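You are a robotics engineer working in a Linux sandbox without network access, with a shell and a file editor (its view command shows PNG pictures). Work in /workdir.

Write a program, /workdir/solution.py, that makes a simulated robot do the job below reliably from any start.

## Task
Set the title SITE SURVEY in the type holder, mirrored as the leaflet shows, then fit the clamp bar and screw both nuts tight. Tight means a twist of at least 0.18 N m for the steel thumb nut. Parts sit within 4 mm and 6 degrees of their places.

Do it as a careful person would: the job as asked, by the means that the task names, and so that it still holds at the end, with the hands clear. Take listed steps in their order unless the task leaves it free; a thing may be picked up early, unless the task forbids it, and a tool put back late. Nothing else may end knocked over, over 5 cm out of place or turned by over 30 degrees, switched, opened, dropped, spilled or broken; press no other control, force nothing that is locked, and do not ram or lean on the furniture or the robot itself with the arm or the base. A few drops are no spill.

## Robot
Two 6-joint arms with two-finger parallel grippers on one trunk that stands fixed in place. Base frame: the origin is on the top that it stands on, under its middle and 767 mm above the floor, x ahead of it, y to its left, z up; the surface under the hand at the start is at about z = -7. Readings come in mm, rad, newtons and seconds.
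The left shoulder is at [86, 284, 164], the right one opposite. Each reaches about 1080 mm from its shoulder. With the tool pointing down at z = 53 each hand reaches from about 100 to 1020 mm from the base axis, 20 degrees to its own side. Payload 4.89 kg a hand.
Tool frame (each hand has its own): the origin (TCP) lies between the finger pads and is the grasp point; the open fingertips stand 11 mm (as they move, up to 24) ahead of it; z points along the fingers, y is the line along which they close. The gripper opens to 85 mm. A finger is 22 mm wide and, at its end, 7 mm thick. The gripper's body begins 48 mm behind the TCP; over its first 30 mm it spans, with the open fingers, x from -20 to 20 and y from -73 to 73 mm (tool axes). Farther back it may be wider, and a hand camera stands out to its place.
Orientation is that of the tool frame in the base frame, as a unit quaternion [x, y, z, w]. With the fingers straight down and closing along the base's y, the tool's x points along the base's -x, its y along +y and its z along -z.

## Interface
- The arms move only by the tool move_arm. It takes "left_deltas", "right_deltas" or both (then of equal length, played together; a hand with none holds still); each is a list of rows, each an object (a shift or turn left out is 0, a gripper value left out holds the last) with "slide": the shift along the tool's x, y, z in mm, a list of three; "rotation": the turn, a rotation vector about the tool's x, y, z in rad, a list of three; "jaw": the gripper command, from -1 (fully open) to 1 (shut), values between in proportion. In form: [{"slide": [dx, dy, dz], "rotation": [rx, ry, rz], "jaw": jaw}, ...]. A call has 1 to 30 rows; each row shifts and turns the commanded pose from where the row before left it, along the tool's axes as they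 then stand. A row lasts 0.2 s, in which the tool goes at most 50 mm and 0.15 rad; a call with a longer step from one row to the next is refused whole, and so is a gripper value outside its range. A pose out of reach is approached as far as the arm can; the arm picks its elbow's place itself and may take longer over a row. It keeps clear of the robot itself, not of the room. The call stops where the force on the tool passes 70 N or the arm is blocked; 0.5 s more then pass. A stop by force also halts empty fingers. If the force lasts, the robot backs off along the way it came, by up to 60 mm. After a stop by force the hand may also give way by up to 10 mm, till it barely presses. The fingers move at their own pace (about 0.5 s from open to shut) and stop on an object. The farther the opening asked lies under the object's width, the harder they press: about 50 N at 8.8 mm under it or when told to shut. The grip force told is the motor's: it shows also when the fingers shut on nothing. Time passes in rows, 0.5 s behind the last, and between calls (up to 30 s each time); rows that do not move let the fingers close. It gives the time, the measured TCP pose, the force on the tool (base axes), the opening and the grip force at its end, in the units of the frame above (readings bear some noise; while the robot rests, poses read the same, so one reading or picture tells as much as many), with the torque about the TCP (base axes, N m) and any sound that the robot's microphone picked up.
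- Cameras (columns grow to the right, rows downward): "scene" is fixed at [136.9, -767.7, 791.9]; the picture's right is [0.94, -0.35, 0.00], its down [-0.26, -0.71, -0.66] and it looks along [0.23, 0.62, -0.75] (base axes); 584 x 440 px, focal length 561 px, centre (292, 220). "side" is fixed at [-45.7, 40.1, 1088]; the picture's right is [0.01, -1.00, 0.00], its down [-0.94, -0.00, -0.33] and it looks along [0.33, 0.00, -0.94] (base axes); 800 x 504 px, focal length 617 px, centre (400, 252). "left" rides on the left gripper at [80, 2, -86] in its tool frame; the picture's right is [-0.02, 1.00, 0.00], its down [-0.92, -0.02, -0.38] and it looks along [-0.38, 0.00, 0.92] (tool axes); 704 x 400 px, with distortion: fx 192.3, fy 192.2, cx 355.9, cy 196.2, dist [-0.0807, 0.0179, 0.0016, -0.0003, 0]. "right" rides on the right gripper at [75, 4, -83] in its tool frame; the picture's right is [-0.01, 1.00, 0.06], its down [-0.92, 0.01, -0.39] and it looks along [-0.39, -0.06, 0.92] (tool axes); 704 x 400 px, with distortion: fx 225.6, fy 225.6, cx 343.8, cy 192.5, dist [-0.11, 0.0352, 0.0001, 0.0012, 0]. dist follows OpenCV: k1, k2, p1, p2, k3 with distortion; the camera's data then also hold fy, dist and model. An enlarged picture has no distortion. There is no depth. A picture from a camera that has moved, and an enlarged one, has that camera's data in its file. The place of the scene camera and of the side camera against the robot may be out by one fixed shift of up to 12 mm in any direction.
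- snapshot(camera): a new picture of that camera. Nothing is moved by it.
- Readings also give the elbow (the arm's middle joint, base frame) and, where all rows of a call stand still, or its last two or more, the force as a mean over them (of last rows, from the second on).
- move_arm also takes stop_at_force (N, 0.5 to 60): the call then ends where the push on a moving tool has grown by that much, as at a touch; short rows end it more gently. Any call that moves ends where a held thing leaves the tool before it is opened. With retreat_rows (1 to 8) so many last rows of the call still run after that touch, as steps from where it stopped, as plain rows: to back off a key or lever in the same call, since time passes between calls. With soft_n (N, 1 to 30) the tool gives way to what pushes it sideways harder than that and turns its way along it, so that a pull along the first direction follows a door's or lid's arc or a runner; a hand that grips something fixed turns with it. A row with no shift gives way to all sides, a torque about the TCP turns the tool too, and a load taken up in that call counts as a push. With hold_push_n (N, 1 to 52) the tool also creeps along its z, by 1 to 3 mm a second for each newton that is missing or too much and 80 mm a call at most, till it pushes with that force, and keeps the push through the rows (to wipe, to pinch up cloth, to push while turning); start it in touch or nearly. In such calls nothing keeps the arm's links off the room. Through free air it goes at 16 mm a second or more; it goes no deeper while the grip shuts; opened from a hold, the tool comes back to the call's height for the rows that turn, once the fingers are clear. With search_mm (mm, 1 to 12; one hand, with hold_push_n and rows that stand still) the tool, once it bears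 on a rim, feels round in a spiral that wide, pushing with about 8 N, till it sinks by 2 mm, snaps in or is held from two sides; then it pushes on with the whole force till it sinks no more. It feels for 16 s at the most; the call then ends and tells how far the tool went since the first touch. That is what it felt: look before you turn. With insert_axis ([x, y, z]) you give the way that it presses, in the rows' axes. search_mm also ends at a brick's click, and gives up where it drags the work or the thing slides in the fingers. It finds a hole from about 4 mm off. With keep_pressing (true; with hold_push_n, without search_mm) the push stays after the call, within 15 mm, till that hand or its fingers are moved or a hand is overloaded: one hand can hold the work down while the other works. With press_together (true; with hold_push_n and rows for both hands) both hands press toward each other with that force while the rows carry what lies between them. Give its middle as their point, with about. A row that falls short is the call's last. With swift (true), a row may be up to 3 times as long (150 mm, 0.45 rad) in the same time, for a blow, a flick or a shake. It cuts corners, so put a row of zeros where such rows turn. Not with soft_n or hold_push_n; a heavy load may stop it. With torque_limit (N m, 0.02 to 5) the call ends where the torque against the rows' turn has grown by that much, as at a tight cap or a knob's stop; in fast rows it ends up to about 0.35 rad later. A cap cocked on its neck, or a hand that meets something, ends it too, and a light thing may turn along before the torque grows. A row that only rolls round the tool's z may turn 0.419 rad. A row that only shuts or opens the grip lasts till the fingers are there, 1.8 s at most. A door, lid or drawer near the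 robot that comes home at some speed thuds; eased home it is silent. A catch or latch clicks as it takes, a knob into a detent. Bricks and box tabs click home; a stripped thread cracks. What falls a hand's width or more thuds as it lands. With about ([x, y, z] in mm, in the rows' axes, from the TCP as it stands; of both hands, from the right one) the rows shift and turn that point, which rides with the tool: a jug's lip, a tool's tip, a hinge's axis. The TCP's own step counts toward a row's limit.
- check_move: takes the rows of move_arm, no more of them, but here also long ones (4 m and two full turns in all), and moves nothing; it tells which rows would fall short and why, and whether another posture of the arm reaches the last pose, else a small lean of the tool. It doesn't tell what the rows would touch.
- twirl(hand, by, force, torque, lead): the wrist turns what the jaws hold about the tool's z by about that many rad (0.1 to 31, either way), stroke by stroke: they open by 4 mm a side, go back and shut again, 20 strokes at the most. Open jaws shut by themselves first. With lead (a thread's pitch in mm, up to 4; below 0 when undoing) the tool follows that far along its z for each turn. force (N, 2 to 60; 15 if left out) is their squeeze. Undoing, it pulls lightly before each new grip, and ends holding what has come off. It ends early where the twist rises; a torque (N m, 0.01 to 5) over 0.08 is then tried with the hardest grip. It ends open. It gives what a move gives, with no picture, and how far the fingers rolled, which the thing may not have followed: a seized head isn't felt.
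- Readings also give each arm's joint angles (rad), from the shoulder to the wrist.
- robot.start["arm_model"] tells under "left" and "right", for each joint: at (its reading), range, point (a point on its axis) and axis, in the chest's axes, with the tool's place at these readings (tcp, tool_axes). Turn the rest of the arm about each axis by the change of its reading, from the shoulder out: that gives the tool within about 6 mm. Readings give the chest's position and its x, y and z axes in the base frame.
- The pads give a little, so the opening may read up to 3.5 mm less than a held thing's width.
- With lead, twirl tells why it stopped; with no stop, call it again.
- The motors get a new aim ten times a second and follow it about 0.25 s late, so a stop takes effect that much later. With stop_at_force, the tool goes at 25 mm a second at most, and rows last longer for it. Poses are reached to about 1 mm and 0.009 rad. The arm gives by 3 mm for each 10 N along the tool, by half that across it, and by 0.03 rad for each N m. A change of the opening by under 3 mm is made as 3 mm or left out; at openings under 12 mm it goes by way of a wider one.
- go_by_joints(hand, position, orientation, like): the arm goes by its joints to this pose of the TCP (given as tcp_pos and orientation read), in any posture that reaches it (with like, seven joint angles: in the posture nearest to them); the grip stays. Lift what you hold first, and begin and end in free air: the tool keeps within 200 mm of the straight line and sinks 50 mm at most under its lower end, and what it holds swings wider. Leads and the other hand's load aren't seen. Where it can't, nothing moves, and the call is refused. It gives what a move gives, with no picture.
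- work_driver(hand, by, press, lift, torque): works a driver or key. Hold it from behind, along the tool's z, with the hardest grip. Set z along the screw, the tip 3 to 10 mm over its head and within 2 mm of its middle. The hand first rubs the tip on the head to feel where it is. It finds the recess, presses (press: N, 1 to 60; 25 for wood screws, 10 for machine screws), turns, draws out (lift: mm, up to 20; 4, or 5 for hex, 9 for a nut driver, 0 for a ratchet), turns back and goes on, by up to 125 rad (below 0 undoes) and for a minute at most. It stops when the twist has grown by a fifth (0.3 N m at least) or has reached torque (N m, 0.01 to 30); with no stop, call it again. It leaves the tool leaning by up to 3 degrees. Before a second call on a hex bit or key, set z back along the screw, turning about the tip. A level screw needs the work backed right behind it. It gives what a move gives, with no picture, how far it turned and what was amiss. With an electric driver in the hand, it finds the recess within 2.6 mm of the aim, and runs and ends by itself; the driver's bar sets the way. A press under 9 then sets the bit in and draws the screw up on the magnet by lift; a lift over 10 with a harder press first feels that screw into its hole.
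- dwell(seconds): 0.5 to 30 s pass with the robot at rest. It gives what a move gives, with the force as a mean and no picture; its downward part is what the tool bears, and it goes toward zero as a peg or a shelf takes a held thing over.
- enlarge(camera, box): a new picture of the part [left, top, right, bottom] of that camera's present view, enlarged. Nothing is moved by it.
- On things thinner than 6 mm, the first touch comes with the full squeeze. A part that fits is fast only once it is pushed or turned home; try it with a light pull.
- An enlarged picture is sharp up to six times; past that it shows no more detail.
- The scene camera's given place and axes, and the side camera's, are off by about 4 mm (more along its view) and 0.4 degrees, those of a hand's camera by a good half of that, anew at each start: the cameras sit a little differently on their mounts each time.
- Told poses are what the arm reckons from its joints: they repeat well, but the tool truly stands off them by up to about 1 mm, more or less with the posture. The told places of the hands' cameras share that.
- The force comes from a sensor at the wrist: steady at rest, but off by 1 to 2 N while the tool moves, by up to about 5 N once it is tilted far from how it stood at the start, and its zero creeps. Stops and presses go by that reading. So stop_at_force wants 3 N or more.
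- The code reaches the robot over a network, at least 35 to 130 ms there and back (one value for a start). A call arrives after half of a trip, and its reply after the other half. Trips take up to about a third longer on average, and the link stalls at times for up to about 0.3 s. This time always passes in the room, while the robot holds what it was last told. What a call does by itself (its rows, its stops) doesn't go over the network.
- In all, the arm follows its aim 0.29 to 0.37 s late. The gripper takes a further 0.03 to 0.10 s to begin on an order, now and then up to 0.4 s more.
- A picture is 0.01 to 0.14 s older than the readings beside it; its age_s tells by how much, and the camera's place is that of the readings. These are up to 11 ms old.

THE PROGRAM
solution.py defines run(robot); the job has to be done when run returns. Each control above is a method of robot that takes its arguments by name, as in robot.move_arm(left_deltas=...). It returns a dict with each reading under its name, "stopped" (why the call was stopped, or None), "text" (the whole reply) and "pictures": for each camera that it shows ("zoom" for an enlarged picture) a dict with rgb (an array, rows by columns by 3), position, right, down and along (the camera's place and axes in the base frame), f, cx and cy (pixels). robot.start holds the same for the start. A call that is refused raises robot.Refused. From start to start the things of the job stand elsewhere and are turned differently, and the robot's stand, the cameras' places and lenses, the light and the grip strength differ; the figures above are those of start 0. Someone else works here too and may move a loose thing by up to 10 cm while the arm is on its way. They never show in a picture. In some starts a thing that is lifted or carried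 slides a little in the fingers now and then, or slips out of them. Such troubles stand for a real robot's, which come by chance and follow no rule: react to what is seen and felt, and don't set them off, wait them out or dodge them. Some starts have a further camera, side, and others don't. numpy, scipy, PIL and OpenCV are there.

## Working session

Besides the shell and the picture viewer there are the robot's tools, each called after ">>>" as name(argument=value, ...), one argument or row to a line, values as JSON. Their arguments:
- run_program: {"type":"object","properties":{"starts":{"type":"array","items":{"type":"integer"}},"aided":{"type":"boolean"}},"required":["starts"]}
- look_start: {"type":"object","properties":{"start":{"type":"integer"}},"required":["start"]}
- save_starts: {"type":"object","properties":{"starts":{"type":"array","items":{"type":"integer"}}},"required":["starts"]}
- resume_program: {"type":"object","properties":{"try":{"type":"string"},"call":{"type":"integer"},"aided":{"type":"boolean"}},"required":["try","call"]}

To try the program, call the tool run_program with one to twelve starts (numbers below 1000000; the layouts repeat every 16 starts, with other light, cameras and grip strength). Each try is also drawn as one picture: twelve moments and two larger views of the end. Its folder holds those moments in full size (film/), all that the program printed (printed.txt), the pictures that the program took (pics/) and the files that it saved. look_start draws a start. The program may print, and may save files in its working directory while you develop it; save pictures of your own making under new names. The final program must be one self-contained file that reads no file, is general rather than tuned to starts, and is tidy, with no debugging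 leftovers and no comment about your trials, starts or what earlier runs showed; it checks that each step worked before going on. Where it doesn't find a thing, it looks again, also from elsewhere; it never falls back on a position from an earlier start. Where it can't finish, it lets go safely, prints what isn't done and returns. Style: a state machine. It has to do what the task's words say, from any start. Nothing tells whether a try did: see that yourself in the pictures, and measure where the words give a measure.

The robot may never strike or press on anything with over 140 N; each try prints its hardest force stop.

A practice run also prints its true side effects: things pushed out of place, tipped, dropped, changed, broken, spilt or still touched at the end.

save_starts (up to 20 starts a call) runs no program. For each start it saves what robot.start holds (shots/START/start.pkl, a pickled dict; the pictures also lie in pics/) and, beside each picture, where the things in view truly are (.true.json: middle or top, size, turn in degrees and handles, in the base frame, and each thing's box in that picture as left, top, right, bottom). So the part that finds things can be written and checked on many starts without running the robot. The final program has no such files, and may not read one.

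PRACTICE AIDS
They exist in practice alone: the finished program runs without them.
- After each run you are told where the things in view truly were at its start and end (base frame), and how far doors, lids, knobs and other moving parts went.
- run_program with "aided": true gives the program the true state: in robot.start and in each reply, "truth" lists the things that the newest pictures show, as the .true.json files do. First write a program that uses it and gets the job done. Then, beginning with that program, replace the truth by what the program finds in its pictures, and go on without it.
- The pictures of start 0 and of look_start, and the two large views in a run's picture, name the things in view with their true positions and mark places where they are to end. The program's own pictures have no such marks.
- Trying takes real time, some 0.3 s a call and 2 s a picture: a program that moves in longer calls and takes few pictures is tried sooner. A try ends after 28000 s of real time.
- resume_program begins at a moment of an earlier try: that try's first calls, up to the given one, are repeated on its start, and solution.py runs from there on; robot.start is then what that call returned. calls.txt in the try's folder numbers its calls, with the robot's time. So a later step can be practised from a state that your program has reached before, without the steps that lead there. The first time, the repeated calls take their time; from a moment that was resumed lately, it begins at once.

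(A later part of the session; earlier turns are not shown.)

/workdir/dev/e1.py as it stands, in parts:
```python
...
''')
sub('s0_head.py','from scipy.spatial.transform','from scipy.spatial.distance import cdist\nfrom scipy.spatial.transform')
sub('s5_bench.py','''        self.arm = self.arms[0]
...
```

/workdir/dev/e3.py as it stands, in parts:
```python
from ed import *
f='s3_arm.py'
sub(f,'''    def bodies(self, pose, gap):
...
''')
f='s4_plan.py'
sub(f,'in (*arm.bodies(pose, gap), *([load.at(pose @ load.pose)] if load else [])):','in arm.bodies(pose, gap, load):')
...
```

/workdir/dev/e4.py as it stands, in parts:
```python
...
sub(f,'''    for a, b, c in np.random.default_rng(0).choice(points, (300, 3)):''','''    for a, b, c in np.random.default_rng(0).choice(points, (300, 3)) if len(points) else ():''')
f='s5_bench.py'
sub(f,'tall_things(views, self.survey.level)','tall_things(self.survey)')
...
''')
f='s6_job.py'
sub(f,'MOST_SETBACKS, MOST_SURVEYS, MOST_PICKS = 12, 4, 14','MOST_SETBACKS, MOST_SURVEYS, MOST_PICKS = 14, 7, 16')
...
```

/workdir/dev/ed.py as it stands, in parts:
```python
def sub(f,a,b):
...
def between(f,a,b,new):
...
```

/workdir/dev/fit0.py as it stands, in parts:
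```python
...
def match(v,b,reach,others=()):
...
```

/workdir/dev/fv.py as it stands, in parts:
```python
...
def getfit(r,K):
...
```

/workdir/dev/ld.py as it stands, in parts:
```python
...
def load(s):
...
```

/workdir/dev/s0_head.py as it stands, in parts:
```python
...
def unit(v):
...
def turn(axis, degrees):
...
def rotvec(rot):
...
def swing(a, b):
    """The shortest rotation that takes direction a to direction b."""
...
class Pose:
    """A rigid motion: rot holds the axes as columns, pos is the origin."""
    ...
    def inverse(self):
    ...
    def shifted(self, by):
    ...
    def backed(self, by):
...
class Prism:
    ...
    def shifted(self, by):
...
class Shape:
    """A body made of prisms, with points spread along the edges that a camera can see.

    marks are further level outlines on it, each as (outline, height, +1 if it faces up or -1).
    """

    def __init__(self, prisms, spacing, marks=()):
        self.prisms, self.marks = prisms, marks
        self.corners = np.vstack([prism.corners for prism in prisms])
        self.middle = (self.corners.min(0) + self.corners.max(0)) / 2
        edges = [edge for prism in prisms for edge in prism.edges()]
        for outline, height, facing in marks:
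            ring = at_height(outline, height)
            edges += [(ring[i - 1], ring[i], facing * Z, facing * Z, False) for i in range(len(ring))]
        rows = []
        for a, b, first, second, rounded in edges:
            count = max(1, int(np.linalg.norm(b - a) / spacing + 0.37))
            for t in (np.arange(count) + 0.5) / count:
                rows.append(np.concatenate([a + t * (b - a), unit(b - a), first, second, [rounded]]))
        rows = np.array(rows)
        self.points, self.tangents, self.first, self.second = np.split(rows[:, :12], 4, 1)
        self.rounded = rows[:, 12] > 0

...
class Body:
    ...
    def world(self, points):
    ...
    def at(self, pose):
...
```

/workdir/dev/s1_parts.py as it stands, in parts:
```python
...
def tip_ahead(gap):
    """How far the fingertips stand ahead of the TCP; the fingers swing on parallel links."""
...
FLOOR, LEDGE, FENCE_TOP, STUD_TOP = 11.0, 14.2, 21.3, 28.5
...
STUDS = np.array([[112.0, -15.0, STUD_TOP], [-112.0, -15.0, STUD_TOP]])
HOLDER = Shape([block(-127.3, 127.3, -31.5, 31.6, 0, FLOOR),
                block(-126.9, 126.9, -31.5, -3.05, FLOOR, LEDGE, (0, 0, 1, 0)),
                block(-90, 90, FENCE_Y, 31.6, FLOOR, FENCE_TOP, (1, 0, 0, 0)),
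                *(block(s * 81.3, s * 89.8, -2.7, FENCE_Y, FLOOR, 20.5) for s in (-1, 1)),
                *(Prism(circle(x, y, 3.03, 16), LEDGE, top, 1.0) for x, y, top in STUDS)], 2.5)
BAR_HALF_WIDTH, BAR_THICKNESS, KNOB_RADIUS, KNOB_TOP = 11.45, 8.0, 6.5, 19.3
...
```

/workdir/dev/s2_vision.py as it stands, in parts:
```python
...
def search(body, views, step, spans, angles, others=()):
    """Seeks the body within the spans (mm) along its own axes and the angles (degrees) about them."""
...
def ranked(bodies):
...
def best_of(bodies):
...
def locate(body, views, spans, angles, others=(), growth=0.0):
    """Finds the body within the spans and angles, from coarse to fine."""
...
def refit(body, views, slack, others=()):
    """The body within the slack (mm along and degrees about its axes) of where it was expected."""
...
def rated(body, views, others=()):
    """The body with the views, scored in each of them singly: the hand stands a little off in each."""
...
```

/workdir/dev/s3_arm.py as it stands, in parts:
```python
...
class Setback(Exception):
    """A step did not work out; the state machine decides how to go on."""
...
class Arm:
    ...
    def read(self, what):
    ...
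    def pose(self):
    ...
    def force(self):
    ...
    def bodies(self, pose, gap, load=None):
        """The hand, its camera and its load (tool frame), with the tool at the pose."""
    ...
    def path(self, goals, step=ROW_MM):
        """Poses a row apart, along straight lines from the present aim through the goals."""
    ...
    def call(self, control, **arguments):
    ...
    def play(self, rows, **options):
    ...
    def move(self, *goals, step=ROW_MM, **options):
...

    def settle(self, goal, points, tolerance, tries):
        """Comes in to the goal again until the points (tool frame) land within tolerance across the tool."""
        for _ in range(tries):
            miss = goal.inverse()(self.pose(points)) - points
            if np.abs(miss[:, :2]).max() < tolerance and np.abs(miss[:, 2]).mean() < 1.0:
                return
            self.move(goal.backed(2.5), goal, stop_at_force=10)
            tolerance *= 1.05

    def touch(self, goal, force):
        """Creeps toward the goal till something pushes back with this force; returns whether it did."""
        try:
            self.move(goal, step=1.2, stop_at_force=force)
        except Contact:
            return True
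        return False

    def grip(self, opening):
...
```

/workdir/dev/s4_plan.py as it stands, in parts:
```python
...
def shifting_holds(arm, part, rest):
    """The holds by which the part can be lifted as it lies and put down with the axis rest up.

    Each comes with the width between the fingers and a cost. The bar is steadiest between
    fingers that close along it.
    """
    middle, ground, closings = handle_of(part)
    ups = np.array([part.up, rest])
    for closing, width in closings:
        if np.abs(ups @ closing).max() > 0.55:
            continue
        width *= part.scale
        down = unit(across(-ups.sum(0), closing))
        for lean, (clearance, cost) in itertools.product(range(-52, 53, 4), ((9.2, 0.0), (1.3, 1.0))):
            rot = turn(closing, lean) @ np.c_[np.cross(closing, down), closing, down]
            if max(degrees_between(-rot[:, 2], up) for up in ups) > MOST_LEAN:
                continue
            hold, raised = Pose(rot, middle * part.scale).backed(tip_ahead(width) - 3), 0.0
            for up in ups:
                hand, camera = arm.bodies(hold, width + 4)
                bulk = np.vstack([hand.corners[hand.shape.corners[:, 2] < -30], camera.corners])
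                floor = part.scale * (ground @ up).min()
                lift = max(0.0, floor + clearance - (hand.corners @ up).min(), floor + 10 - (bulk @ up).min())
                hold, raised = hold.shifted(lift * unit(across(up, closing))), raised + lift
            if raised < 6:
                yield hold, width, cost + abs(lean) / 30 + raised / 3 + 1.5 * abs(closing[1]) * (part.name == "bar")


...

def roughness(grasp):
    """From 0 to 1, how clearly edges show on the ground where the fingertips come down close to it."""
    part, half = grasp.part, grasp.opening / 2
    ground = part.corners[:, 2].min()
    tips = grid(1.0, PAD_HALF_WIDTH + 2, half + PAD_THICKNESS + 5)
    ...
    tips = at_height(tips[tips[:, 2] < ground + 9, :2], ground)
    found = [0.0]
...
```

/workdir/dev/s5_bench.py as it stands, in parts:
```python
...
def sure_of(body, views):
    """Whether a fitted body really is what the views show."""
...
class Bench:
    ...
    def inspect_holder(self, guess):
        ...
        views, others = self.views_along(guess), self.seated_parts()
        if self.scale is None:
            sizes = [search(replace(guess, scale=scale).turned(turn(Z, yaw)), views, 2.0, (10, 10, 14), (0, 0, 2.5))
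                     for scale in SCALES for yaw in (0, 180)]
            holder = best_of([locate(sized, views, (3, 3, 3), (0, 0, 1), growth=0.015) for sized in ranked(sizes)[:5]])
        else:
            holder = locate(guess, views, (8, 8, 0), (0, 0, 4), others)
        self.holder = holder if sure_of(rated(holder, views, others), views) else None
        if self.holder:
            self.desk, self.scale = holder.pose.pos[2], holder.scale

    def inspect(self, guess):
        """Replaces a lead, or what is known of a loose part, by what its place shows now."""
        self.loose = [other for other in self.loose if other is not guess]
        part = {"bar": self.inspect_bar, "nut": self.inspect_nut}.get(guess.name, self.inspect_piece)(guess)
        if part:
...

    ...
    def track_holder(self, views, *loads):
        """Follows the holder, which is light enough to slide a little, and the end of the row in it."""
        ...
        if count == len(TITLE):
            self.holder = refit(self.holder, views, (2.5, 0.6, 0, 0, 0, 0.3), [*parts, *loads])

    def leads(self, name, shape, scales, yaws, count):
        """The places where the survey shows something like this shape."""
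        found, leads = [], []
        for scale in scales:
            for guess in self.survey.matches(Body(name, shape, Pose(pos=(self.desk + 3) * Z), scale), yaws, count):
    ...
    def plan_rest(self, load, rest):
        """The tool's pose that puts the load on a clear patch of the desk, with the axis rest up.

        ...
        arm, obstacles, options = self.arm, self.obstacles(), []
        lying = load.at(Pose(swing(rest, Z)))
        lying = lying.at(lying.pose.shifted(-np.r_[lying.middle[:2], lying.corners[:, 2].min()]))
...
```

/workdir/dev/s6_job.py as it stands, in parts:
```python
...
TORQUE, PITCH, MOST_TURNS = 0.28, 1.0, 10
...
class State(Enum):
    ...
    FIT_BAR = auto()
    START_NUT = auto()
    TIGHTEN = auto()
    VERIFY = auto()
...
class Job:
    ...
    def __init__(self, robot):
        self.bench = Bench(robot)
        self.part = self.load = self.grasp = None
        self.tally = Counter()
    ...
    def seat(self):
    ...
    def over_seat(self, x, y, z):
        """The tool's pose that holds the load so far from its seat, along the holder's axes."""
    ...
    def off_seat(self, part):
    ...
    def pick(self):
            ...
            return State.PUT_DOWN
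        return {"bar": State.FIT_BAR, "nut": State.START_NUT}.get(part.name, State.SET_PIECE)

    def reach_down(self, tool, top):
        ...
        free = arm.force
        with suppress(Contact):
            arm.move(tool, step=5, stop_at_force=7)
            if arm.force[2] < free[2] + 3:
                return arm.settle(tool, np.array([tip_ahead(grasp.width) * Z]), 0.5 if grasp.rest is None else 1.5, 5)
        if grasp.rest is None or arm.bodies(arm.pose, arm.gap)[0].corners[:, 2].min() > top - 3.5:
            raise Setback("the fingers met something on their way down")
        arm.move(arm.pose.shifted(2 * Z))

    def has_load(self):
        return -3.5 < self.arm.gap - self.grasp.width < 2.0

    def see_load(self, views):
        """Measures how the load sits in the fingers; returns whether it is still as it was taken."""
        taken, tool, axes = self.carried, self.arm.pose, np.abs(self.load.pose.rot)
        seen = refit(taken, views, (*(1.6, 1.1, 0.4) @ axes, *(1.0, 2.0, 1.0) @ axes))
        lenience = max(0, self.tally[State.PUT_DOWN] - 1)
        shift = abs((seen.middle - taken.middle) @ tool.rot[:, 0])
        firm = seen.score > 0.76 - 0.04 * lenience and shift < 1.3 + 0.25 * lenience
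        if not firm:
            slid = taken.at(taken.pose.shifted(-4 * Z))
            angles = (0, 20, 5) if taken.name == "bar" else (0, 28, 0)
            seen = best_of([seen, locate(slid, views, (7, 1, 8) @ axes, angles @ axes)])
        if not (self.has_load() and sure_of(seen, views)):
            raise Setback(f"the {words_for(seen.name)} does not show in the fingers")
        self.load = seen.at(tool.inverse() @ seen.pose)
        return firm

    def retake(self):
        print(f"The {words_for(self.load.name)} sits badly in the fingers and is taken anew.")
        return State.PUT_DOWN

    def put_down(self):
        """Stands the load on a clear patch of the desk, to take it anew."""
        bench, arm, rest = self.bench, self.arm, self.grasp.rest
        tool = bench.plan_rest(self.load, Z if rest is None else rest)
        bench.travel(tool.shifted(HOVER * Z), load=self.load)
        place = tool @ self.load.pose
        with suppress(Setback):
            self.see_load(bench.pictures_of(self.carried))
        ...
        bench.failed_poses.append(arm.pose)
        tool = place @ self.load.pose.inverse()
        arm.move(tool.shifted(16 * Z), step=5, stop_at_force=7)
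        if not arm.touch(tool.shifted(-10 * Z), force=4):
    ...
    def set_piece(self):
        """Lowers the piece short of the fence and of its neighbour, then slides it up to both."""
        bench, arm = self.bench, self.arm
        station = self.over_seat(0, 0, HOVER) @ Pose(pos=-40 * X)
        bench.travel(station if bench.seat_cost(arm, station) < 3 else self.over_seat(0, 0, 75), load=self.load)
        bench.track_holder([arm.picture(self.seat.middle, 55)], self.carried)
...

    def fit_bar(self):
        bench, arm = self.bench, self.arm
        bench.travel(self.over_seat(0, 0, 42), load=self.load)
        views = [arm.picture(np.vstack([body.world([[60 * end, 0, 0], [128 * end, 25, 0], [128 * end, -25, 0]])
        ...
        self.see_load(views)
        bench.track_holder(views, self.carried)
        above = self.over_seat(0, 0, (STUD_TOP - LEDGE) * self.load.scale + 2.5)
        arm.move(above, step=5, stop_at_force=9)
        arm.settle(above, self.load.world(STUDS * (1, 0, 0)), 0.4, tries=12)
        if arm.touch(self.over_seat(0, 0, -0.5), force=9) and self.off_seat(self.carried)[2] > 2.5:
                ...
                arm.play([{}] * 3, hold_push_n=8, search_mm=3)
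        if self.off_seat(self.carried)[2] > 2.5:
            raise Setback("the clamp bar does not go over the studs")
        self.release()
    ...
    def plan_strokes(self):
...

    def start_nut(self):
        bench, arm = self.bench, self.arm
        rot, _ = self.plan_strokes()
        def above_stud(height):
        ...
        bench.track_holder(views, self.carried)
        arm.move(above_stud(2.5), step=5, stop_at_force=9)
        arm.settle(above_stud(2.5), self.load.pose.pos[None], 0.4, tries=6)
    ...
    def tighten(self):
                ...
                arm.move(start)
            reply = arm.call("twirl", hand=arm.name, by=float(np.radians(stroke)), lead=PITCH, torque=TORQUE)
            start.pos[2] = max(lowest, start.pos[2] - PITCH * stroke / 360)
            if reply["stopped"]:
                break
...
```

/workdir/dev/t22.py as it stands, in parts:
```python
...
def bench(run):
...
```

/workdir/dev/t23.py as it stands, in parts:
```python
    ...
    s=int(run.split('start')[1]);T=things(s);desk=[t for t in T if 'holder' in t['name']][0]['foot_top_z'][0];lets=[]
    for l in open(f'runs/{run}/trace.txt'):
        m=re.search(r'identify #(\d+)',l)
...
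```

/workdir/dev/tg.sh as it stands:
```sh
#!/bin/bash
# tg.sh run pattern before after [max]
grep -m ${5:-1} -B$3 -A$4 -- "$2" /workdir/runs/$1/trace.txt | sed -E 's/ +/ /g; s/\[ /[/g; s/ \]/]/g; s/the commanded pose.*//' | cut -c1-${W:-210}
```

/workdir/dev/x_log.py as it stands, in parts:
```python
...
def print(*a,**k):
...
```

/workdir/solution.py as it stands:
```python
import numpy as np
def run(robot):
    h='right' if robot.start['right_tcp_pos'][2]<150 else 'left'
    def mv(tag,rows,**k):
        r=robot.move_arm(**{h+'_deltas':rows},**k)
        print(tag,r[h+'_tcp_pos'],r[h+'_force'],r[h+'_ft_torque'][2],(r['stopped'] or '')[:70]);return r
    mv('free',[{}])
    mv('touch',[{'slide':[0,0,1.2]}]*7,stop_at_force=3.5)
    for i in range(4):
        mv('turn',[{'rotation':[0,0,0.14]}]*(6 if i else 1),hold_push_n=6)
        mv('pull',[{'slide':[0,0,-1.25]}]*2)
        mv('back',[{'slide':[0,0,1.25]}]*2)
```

>>> resume_program(
  try="020_start25",
  call=824,
  aided=true,
)

```text
start 25: the program ran to its end; ended at 1304 s after 14 calls; force stops 0; side effects: th nut1 is still touched; picture: runs/021_start25/film.png
truly, at the start (base frame, mm): type holder middle [333.0, 59.0, 12.0], turned 33.0 degrees; brass letter s middle [173.0, 268.0, 15.0], turned -150.0 degrees; brass letter i middle [354.0, -105.0, 10.0], turned -156.0 degrees; brass letter t middle [233.0, 410.0, 15.0], turned -168.0 degrees; brass letter e middle [290.0, 443.0, 10.0], turned 117.0 degrees; brass space middle [251.0, -277.0, 14.0], turned -120.0 degrees; brass letter s middle [219.0, 265.0, 15.0], turned 180.0 degrees; brass letter u middle [410.0, 367.0, 10.0], turned 102.0 degrees; brass letter r middle [265.0, -363.0, 16.0], turned 168.0 degrees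; brass letter v middle [285.0, 240.0, 15.0], turned -5.0 degrees; brass letter e middle [202.0, -270.0, 10.0], turned -76.0 degrees; brass letter y middle [206.0, 353.0, 15.0], turned -180.0 degrees; clamp bar middle [380.0, -317.0, 21.0], turned 8.0 degrees; steel thumb nut middle [403.0, -243.0, 9.0], turned -52.0 degrees; steel thumb nut middle [193.0, -209.0, 3.0], turned -101.0 degrees; punch lever middle [289.0, 809.0, 109.0], turned to -0.0 degrees (shut 0.0, open 25.0)
truly, at the end (base frame, mm): type holder middle [333.0, 59.0, 12.0], turned 33.0 degrees; brass letter s middle [393.0, 108.0, 21.0], turned 33.0 degrees; brass letter i middle [383.0, 102.0, 21.0], turned -147.0 degrees; brass letter t middle [372.0, 95.0, 21.0], turned 33.0 degrees; brass letter e middle [360.0, 87.0, 21.0], turned 33.0 degrees; brass space middle [349.0, 80.0, 19.0], turned 33.0 degrees; brass letter s middle [339.0, 73.0, 21.0], turned 33.0 degrees; brass letter u middle [326.0, 64.0, 21.0], turned 33.0 degrees; brass letter r middle [312.0, 55.0, 21.0], turned 33.0 degrees; brass letter v middle [298.0, 46.0, 21.0], turned 33.0 degrees; brass letter e middle [284.0, 37.0, 21.0], turned 33.0 degrees; brass letter y middle [270.0, 27.0, 21.0], turned 33.0 degrees; clamp bar middle [342.0, 46.0, 22.0], turned 33.0 degrees; steel thumb nut middle [246.0, -16.0, 31.0], turned -160.0 degrees; steel thumb nut middle [437.0, 110.0, 26.0], turned -133.0 degrees; brass letter l middle [454.0, -148.0, 16.0], turned -85.0 degrees
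truly, parts that move: punch lever turns from 0 (shut) to 25 (open) degrees: -0 at the start, -0 to -0 on the way, -0 at the end; old report foot prong turns from 0 (shut) to 90 (open) degrees: 90 at the start, 90 to 90 on the way, 90 at the end
free [247.0, -15.8, 58.1] [-1.5, -0.7, -0.3] 0.02 
touch [246.6, -15.9, 55.7] [-0.9, -0.5, -0.2] 0.03 stopped in row 4 (right hand): the force on the tool changed by as muc
turn [246.6, -16.1, 55.6] [-1.9, -1.9, 2.8] 0.03 
pull [246.6, -16.1, 55.7] [-0.9, 0.0, -3.0] 0.03 
back [246.6, -16.1, 55.6] [-1.8, -1.4, 2.5] 0.01 
turn [246.7, -16.6, 55.5] [-3.6, -6.1, 6.5] 0.04 
pull [246.8, -16.6, 55.5] [-2.5, -5.1, 1.4] 0.04 
back [246.8, -16.6, 55.5] [-3.6, -6.3, 7.0] 0.02 
turn [246.4, -17.1, 55.3] [-3.7, -5.6, 6.1] 0.05 
pull [246.3, -17.1, 55.4] [-2.2, -3.9, -2.3] 0.02 
back [246.4, -17.1, 55.3] [-3.8, -5.8, 6.2] 0.0 
turn [245.7, -16.7, 55.2] [-3.9, -5.0, 6.4] 0.04 
pull [245.6, -16.6, 55.2] [-2.1, -3.0, -1.8] 0.04 
back [245.6, -16.6, 55.2] [-4.1, -4.9, 6.5] 0.02
```

```bash
cd /workdir; grep -h -A1 "TIGHTEN 1" runs/0{19,20}_*/trace.txt | grep twirl | sed -E 's/.*twirl //' | sort | uniq -c; grep -h "twirl" runs/0{19,20}_*/trace.txt | sed -E 's/.*twirl //; s/rolled: [01]\.[0-9]+/rolled: x/' | cut -c1-110 | sort | uniq -c; cd dev; W=150 ./tg.sh 020_start25 "TIGHTEN 12" 2 10; W=170 ./tg.sh 020_start4 "!! START_NUT" 14 1; W=170 ./tg.sh 020_start4 "!! PUT_DOWN" 14 1
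```

```text
     26 fingers rolled: 2.269 | strokes: 2
    426 fingers rolled: 2.269 | strokes: 2
      1 fingers rolled: x | strokes: 0 | stopped: the grip shut on nothing
      7 fingers rolled: x | strokes: 2 | stopped: the twist at the wrist rose to the torque asked for
     18 fingers rolled: x | strokes: 3 | stopped: the twist at the wrist rose to the torque asked for
1030.7 call 757 move_arm stopped in row 4 (right hand): the force on the tool changed by as much as was asked; 
1030.7 touch True [0.08 -0.12 5.25] [-1.2 -0.7 -2.6]
1030.7 TIGHTEN 12 call 757 cpu 152
1038.6 call 758 twirl fingers rolled: 2.269 | strokes: 2
1039.7 grip 32.14 31.70
1043.6 mv r 16 [437. 109.8 54.1] err [-0.36 -0.07 0.34 -0.44 0.21 -0.24] F [-1.3 -1. -0.9]
1052.3 call 761 twirl fingers rolled: 2.269 | strokes: 2
1053.4 grip 32.14 32.00
1057.3 mv r 16 [436.9 109.6 53.7] err [-0.16 -0.16 0.38 -0.19 0.18 0.12] F [-1.1 -1.7 -0.7]
1065.4 call 764 twirl fingers rolled: 2.269 | strokes: 2
1066.5 grip 32.14 32.40
1070.3 mv r 16 [437. 109.8 53.3] err [-0.36 -0.07 0.42 0.03 0.25 -0.35] F [-1.3 -1. -0.3]
1078.1 call 767 twirl fingers rolled: 2.269 | strokes: 2
1160.4 mv r 6 [263.1 -190.9 28.8] err [-0.35 0.59 -0.24 0.09 -0.07 0.22] F [-1.2 -2.4 -0.3]
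1161.6 mv r 2 [263. -191. 28.8] err [-0.28 0.72 -0.24 0.09 -0.07 -0.26] F [-1.3 -2.2 0.2]
1162.8 mv r 2 [263.5 -191.3 28.3] err [0.14 0.31 0.26 0.09 -0.07 -0.26] F [-0.6 -2. -0.2]
1164.4 grip 12.17 23.70
1165.8 mv r 3 [263.6 -191.4 72.8] err [0.22 -0.05 0.5 0. -0. -0.] F [-0.9 -2.3 -1.9] off [234.35 -170.07 28.38]
1165.8 START_NUT 13 call 715 cpu 121
1168.3 mv r 7 [227.8 95.5 78.3] err [0.23 0.01 0.57 -0.22 0.08 0.13] F [-0.8 -2.3 -0.8] off [0.28 -0.08 33.88]
1168.3 refit #147 [174] 'nut' 0.76 [-0.32 -0.11 -0.04 0.26 0.52 0.]
1168.3 load firm True [0.2 -0.5 22.3] tilt 0.47
1168.3 locate #148 [174] 'holder' at [317. 24.1 10.6] yaw -46.8 up [0. 0. 1.] sc 1.024 score 0.79 [-1.22 0.57 -0. -0. -0. 0.06]
1168.3 track #149 [174] 'holder' 0.79 [-1.22 0.62 0. -0. -0. 0.09]
1168.3 refit #150 [174] 'holder' 0.76 [-0.05 -0.01 -0. -0. -0. 0.]
1170.9 mv r 6 [227.2 97.8 52.9] err [-0.21 -0.89 0.52 -0.22 0.08 0.13] F [-0.4 -2.5 -0.4] off [-0.26 0.76 8.43]
1172.6 call 720 move_arm stopped in row 2 (right hand): the force on the tool changed by as much as was asked; 
1172.6 !! START_NUT: the right arm stopped: stopped in row 2 (right hand): the force on the tool changed by as much as was asked; 
1172.6 at right [227. 97. 54.] lean 0 roll 82 gap 23.70 F [-0.5 -2.6 -1.] off [-0.09 -0.22 9.03]
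 280.5 PICK 0 call 198 cpu 80
 280.5 grasp 'S' at [239.1 322.7 11.7] yaw 5.6 up [0. -0. 1.] sc 1.024 score 0.96 left rest [0. 0. 1.] lean 24 roll 116 play 14 room 12.75 rough 0.03
 286.0 mv l 11 [241.5 296. 71.8] err [0.06 0.21 0.5 0.22 -0.19 0.03] F [0.1 -0.4 -0.2]
 286.0 track #25 [73] 'S' 1.00 [-0.36 -0.59 0. -0. 0. 0.07] 0.55
 287.2 mv l 1 [240.8 303.5 54.5] err [-0.32 -0.17 -0.39 0.01 -0.12 0.15] F [-0.1 -0.5 -0.5]
 289.2 mv l 6 [239.8 313.9 31.4] err [-0.47 -0.2 -0.04 0.17 -0.11 0.12] F [0.2 -0.7 -0.7]
 290.6 grip 1.32 13.10
 292.3 mv l 4 [238.8 314.3 75.9] err [-0.25 0.96 0.66 0. 0. -0.] F [0.2 -0.6 -1.2] off [-342.11 141.45 39.94]
 292.3 PUT_DOWN 0 call 205 cpu 82
 294.6 mv l 5 [440.5 372.5 69.5] err [-0.61 -0.29 0.48 0.1 0.12 -0.42] F [-0.1 -0.8 -1.5] off [-243.53 327.79 33.52]
 294.6 refit #26 [74] 'S' 0.76 [0.1 2.04 -1.14 -0.28 -0.05 -0.17]
 294.6 locate #27 [74] 'S' at [440.3 389.8 39.2] yaw 0.3 up [0. -0.53 0.85] sc 1.024 score 0.87 [0.03 3.19 -4.9 -31.7 0. -0.]
 294.6 load firm False [-3.5 0.2 34.7] tilt 31.82
 297.6 call 209 move_arm stopped in row 8 (left hand): the force on the tool changed by as much as was asked; 
 297.6 !! PUT_DOWN: the left arm stopped: stopped in row 8 (left hand): the force on the tool changed by as much as was asked; 
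 297.6 at left [441. 350. 39.] lean 55 roll 119 gap 13.10 F [-0.8 -2.7 -1.6] off [-242.5 327.18 5.82]
```

```bash
cd /workdir/dev; sed -n '/^HOLDER/,/^$/p;/^def holder_with_row/,$p' s1_parts.py; sed -n '/^def showing/,/^def search/p' s2_vision.py; cat > t32.py <<'E'
from t22 import *
import glob,re
ST=Shape(HOLDER.prisms[-2:],0.8)
for run in sorted(os.path.basename(r) for r in glob.glob('runs/020_*')+glob.glob('runs/019_*')):
    if run=='020_start10': continue
    L=open(f'runs/{run}/trace.txt').read().split('\n');state=None;out=[]
    for l in L:
        m=re.match(r' *[\d.]+ ([A-Z_]+) \d+ call',l)
        if m: state=m.group(1)
        m=re.search(r"refit #(\d+) .*'holder'",l)
        if m and state in('FIT_BAR','START_NUT'):
            _,res,g,V,a,o=getfit(run,int(m.group(1)))
            r=refit(replace(res,shape=ST),V,(1.2,1.2,0,0,0,0.3 if state=='FIT_BAR' else 0),o);d=res.pose.inverse()@r.pose
            out.append('%s#%s %.2f/%.2f (%.1f %.1f %.1f)'%(state[0],m.group(1),res.score,r.score,d.pos[0],d.pos[1],112*rotvec(d.rot)[2]))
    print(run[2:3]+run[9:],' '.join(out))
E
python3 t32.py
```

```text
HOLDER = Shape([block(-127.3, 127.3, -31.5, 31.6, 0, FLOOR),
                block(-126.9, 126.9, -31.5, -3.05, FLOOR, LEDGE, (0, 0, 1, 0)),
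                block(-90, 90, FENCE_Y, 31.6, FLOOR, FENCE_TOP, (1, 0, 0, 0)),
                *(block(s * 81.3, s * 89.8, -2.7, FENCE_Y, FLOOR, 20.5) for s in (-1, 1)),
                *(Prism(circle(x, y, 3.03, 16), LEDGE, top, 1.0) for x, y, top in STUDS)], 2.5)

def holder_with_row(count):
    """The holder with the first pieces of the title in it."""
    prisms, marks = list(HOLDER.prisms), []
    for letter, place in SEATS[:count]:
        prisms += [prism.shifted(place) for prism in piece_shape(letter).prisms]
        marks += [(ring + place[:2], z + place[2], facing) for ring, z, facing in piece_shape(letter).marks]
    return Shape(prisms, 2.5, marks)
def showing(view, body, others):
    """The body's edge points that show in the view, and their directions."""
    seen = body.shape.seen_from(body.local(view.eye))
    points = body.world(body.shape.points[seen])
    shown = view.shows(points, others)
    return points[shown], body.shape.tangents[seen[shown]] @ body.pose.rot.T


def seek(guesses, views, step, spans, others=()):
    """Shifts each guess over a grid in its own axes; returns the one that the edges support best."""
    views = [view.reduced(guesses[0].pose.pos, 2.5 / step) for view in views]
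    results = []
    for body in guesses:
        shifts = grid(step, *spans) @ body.pose.rot.T
        total, count = np.zeros(len(shifts)), 0
        for view in views:
            points, directions = showing(view, body, others)
            if len(points):
                pick = np.linspace(0, len(points) - 1, min(len(points), 150)).astype(int)
                pixels = view.project(points[pick] + shifts[:, None])
                total += view.edge_support(pixels, directions[pick]).mean(1) * len(points)
                count += len(points)
        results.append(body.at(body.pose.shifted(shifts[total.argmax()])))
        results[-1].score = total.max() / max(count, 20)
    return best_of(results)


def search(body, views, step, spans, angles, others=()):
90 F#121 0.79/0.92 (0.0 0.3 0.0) S#130 0.83/0.86 (-0.8 0.8 0.0) S#147 0.83/0.80 (-0.0 0.8 -0.0)
91 F#146 0.72/0.83 (-1.0 -0.1 0.4) S#156 0.58/0.84 (0.1 -0.1 -0.0) S#168 0.72/0.91 (0.4 0.5 0.0)
911 F#135 0.72/0.84 (0.1 -0.1 0.1) S#149 0.73/0.90 (0.1 0.4 -0.0) S#158 0.73/0.68 (0.1 0.1 -0.0)
912 F#154 0.73/0.85 (0.0 0.7 -0.1) S#163 0.83/0.89 (-0.0 -0.1 -0.0) S#172 0.81/0.95 (-0.3 -0.0 0.0)
925 
94 F#142 0.77/0.80 (-0.7 0.9 0.3) S#154 0.79/0.82 (0.2 0.8 -0.0) S#162 0.70/0.91 (-0.3 0.8 -0.0) S#176 0.82/0.81 (0.2 -0.1 0.0)
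95 F#140 0.74/0.68 (0.5 -0.0 0.1) F#150 0.78/0.60 (0.2 0.5 0.0) F#159 0.79/0.73 (-0.2 -0.2 -0.3) S#169 0.68/0.86 (-0.7 -0.1 -0.0) S#179 0.75/0.82 (0.0 0.2 0.0)
97 
014 F#139 0.64/0.85 (-0.4 0.9 0.2) F#148 0.82/0.85 (-0.3 0.1 0.1) S#157 0.71/0.82 (-0.1 0.0 0.0) S#166 0.80/0.86 (-0.1 -0.1 -0.0)
025 F#158 0.64/0.73 (0.2 0.2 0.0) S#171 0.68/0.84 (0.3 0.2 -0.0) S#180 0.69/0.90 (-0.1 0.0 0.0)
029 F#171 0.77/0.75 (-0.0 0.1 -0.1) S#180 0.73/0.89 (-0.4 0.1 0.0) S#190 0.66/0.84 (0.0 -0.4 0.0)
04 F#129 0.75/0.88 (-0.3 0.5 0.1) S#141 0.68/0.91 (0.2 0.7 -0.0) S#150 0.76/0.76 (0.1 0.1 -0.0) S#163 0.66/0.86 (-0.2 0.7 -0.0)
05 F#148 0.70/0.75 (0.7 -0.4 0.5) S#163 0.70/0.86 (-0.5 -0.1 -0.0) S#177 0.67/0.73 (0.1 -0.3 -0.0)
07 F#114 0.72/0.73 (0.0 0.7 -0.1) S#123 0.75/0.86 (-1.0 0.2 0.0) S#132 0.85/0.35 (-0.5 1.3 -0.0)
09 F#207 0.61/0.69 (0.1 0.2 0.1) S#225 0.72/0.71 (-0.6 0.6 -0.0) S#234 0.80/0.79 (0.2 0.8 0.0)
```

```bash
cd /workdir/dev; cat > e5.py <<'E'
from ed import *
f='s0_head.py'
sub(f,'''        rows = np.array(rows)
        self.points, self.tangents, self.first, self.second = np.split(rows[:, :12], 4, 1)
''','''        rows = np.array([row for row in rows if lengthwise or abs(row[3]) < 0.9])
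        self.points, self.tangents, self.first, self.second = np.split(rows[:, :12], 4, 1)
''')
sub(f,'''+1 if it faces up or -1).
    """

    def __init__(self, prisms, spacing, marks=()):''','''+1 if it faces up or -1).
    Without lengthwise, the edges that run along x are left out.
    """

    def __init__(self, prisms, spacing, marks=(), lengthwise=True):''')
f='s1_parts.py'
sub(f,'''for x, y, top in STUDS)], 2.5)
''','''for x, y, top in STUDS)], 2.5)
HOLDER_ENDS = Shape(HOLDER.prisms, 2.5, lengthwise=False)
HOLDER_STUDS = Shape(HOLDER.prisms[-2:], 0.8)
''')
f='s3_arm.py'
between(f,'    def settle(','    def touch(','''    def settle(self, goal, run_up, points, tolerance, tries):
        """Comes in from run_up again until the points (tool frame) land within tolerance across the tool."""
        for _ in range(tries):
            miss = goal.inverse()(self.pose(points)) - points
            if np.abs(miss[:, :2]).max() < tolerance and np.abs(miss[:, 2]).mean() < 1.0:
                return
            self.move(run_up, goal, stop_at_force=10)
            tolerance *= 1.05

''')
f='s4_plan.py'
sub(f,'((9.2, 0.0), (1.3, 1.0))','((9.2, 0.0), (7.2, 0.7), (1.3, 1.0))')
sub(f,'''def roughness(grasp):''','''def nearest_rest(arm, load, rest):
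    """The axis of the load nearest to rest that can point up while the hand stays off the desk."""
    for share in np.linspace(0, 1, 13):
        up = unit((1 - share) * rest - share * load.up)
        hand, camera, part = (body.corners @ load.pose.rot @ up for body in arm.bodies(Pose(), arm.gap + 9, load))
        if min(hand.min() + 0.5, camera.min() - 7) > part.min():
            break
    return up


def roughness(grasp):''')
f='s5_bench.py'
between(f,'        if self.scale is None:\n            sizes','    def inspect(self, guess):','''        if self.scale is None:
            sizes = [search(replace(guess, scale=scale).turned(turn(Z, yaw)), views, 2.0, (10, 10, 14), (0, 0, 2.5))
                     for scale in SCALES for yaw in (0, 180)]
            sizes = [locate(sized, views, (3, 3, 3), (0, 0, 1), growth=0.015) for sized in ranked(sizes)[:6]]
            holder = best_of([rated(replace(sized, shape=HOLDER_ENDS), views) for sized in sizes])
            found = holder.score > 0.66
        else:
            holder = rated(locate(guess, views, (8, 8, 0), (0, 0, 4), others), views, others)
            found = sure_of(holder, views)
        self.holder = replace(holder, shape=HOLDER) if found else None
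        if found:
            self.desk, self.scale = holder.pose.pos[2], holder.scale

''')
sub(f,'''            self.holder = refit(self.holder, views, (2.5, 0.6, 0, 0, 0, 0.3), [*parts, *loads])
''','''            self.holder = refit(self.holder, views, (2.5, 0.6, 0, 0, 0, 0.3), [*parts, *loads])
            studs = replace(self.holder, shape=HOLDER_STUDS)
            studs = refit(studs, views, (1.2, 1.2, 0, 0, 0, 0.3 * (len(views) > 1)), [*parts, *loads])
            if studs.score > 0.6:
                self.holder = self.holder.at(studs.pose)
''')
sub(f,'lying = load.at(Pose(swing(rest, Z)))','lying = load.at(Pose(swing(nearest_rest(arm, load, rest), Z)))')
f='s6_job.py'
sub(f,'''    START_NUT = auto()
''','''    PLACE_NUT = auto()
    START_NUT = auto()
''')
sub(f,'"nut": State.START_NUT}','"nut": State.PLACE_NUT}')
sub(f,'''                return arm.settle(tool, np.array([tip_ahead(grasp.width) * Z]), 0.5 if grasp.rest is None else 1.5, 5)
''','''                tip, tolerance = tip_ahead(grasp.width) * Z, 0.5 if grasp.rest is None else 1.5
                return arm.settle(tool, tool.backed(2.5), tip[None], tolerance, tries=5)
''')
sub(f,'''        bench, arm, rest = self.bench, self.arm, self.grasp.rest
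        tool = bench.plan_rest(self.load, Z if rest is None else rest)
''','''        bench, arm = self.bench, self.arm
        tool = bench.plan_rest(self.load, Z if self.grasp.rest is None else self.grasp.rest)
''')
sub(f,'''        place = tool @ self.load.pose
        with suppress''','''        placed = self.load.at(tool @ self.load.pose)
        with suppress''')
sub(f,'''        tool = place @ self.load.pose.inverse()
''','''        placed = placed.turned(swing(nearest_rest(arm, self.load, placed.up), placed.up))
        tool = placed.pose @ self.load.pose.inverse()
''')
between(f,'        above = self.over_seat(0, 0, (STUD_TOP - LEDGE)','        if self.off_seat(self.carried)[2] > 2.5:\n            raise Setback("the clamp','''        stud_height = (STUD_TOP - LEDGE) * self.load.scale
        run_up, above = (self.over_seat(0, y, stud_height + 2.5) for y in (-3, -0.1))
        arm.move(run_up.shifted(12 * Z), run_up, above, step=5, stop_at_force=9)
        arm.settle(above, run_up, self.load.world(STUDS * (1, 0, 0)), 0.4, tries=12)
        arm.touch(self.over_seat(0, 0, -0.5), force=9)
        if 2.5 < self.off_seat(self.carried)[2] < stud_height + 2:
            with suppress(Contact):
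                arm.play([{}] * 3, hold_push_n=8, search_mm=2)
''')
sub(f,'''    def fit_bar(self):
''','''    def fit_bar(self):
        """Lowers the bar past the tops of the letters, then lines it up with the studs and slips it on."""
''')
sub(f,'''    def start_nut(self):
''','''    def place_nut(self):
        """Sets the nut on the top of its stud."""
''')
between(f,'        arm.move(above_stud(2.5), step=5, stop_at_force=9)','            reply = arm.call("twirl"','''        with suppress(Contact):
            arm.move(above_stud(2.5), step=5, stop_at_force=9)
            arm.settle(above_stud(2.5), above_stud(5), self.load.pose.pos[None], 0.4, tries=6)
            arm.touch(above_stud(-6), force=3.5)
        if not -4.5 < arm.pose.pos[2] - above_stud(0).pos[2] < 8:
            raise Setback("the thumb nut does not meet the stud")
        return State.START_NUT

    def start_nut(self):
        """Turns the nut into the thread under a light push, and tries it with a light pull."""
        arm = self.arm
        _, stroke = self.plan_strokes()
        with suppress(Contact):
            arm.move(arm.pose @ Pose(turn(Z, stroke)), hold_push_n=5)
        arm.play([{"slide": [0, 0, -2.5]}] * 2)
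        pull = self.free_force[2] - arm.force[2]
        arm.play([{"slide": [0, 0, 3.5]}])
        if pull < 2:
            raise Setback("the thumb nut has not caught the thread")
        return State.TIGHTEN

    def tighten(self):
        """Runs the nut down stroke by stroke, till the wrist feels the torque."""
        arm = self.arm
        self.part, self.load = self.carried, None
        rot, stroke = self.plan_strokes()
        home = Pose(rot, self.seat.pose(self.grasp.hold.pos))
        height = min(arm.pose.pos[2] - home.pos[2], (STUD_TOP - LEDGE - BAR_THICKNESS) * self.part.scale)
        for turned in range(0, 360 * MOST_TURNS, stroke):
            arm.grip(self.grasp.width + 8)
            arm.move(home.shifted(max(0.0, height - PITCH * turned / 360) * Z))
''')
sub(f,'''            start.pos[2] = max(lowest, start.pos[2] - PITCH * stroke / 360)
''','')
sub(f,'''        bench.track_holder(views, self.carried)
        with suppress(Contact):
            arm.move(above_stud''','''        bench.track_holder(views, self.carried)
        self.free_force = arm.force
        with suppress(Contact):
            arm.move(above_stud''')
sub(f,'self.part = self.load = self.grasp = None','self.part = self.load = self.grasp = self.free_force = None')
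E
python3 e5.py && ./build.sh x_log.py && sed -n '/def tighten/,/def verify/p' s6_job.py; python3 t24.py
```

```text
    def tighten(self):
        """Runs the nut down stroke by stroke, till the wrist feels the torque."""
        arm = self.arm
        self.part, self.load = self.carried, None
        rot, stroke = self.plan_strokes()
        home = Pose(rot, self.seat.pose(self.grasp.hold.pos))
        height = min(arm.pose.pos[2] - home.pos[2], (STUD_TOP - LEDGE - BAR_THICKNESS) * self.part.scale)
        for turned in range(0, 360 * MOST_TURNS, stroke):
            arm.grip(self.grasp.width + 8)
            arm.move(home.shifted(max(0.0, height - PITCH * turned / 360) * Z))
            reply = arm.call("twirl", hand=arm.name, by=float(np.radians(stroke)), lead=PITCH, torque=TORQUE)
            if reply["stopped"]:
                break
        self.back_off()
        if "torque" not in (reply["stopped"] or ""):
            raise Setback(f"the thumb nut did not come tight ({reply['stopped']})")
        return State.VERIFY

    def verify(self):
left [-1. -0. -0.] 0
   [480.  80.   2.] [-1.  0.  0.] 1.1s
left [0. 0. 1.] 45
   [480. 120.   4.] [-0.  0.  1.] 0.9s
left None 0
left [0. 1. 0.] 45
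   [480. 120.   4.] [0. 1. 0.] 0.9s
left [0. 0. 1.] 45
   [480. 120.   4.] [ 0. -0.  1.] 0.9s
left None 0Traceback (most recent call last):
  File "/workdir/dev/t24.py", line 13, in <module>
    print([(l.middle.round(),round(l.score,2)) for l in b.likeliest(b.survey.brass_spots(.12),3)])
                                                        ~~~~~~~~~~~^^^^^^^^^^^^^^^^^^^^^^^^^^^^^
TypeError: Bench.likeliest() missing 1 required positional argument: 'margin'
```

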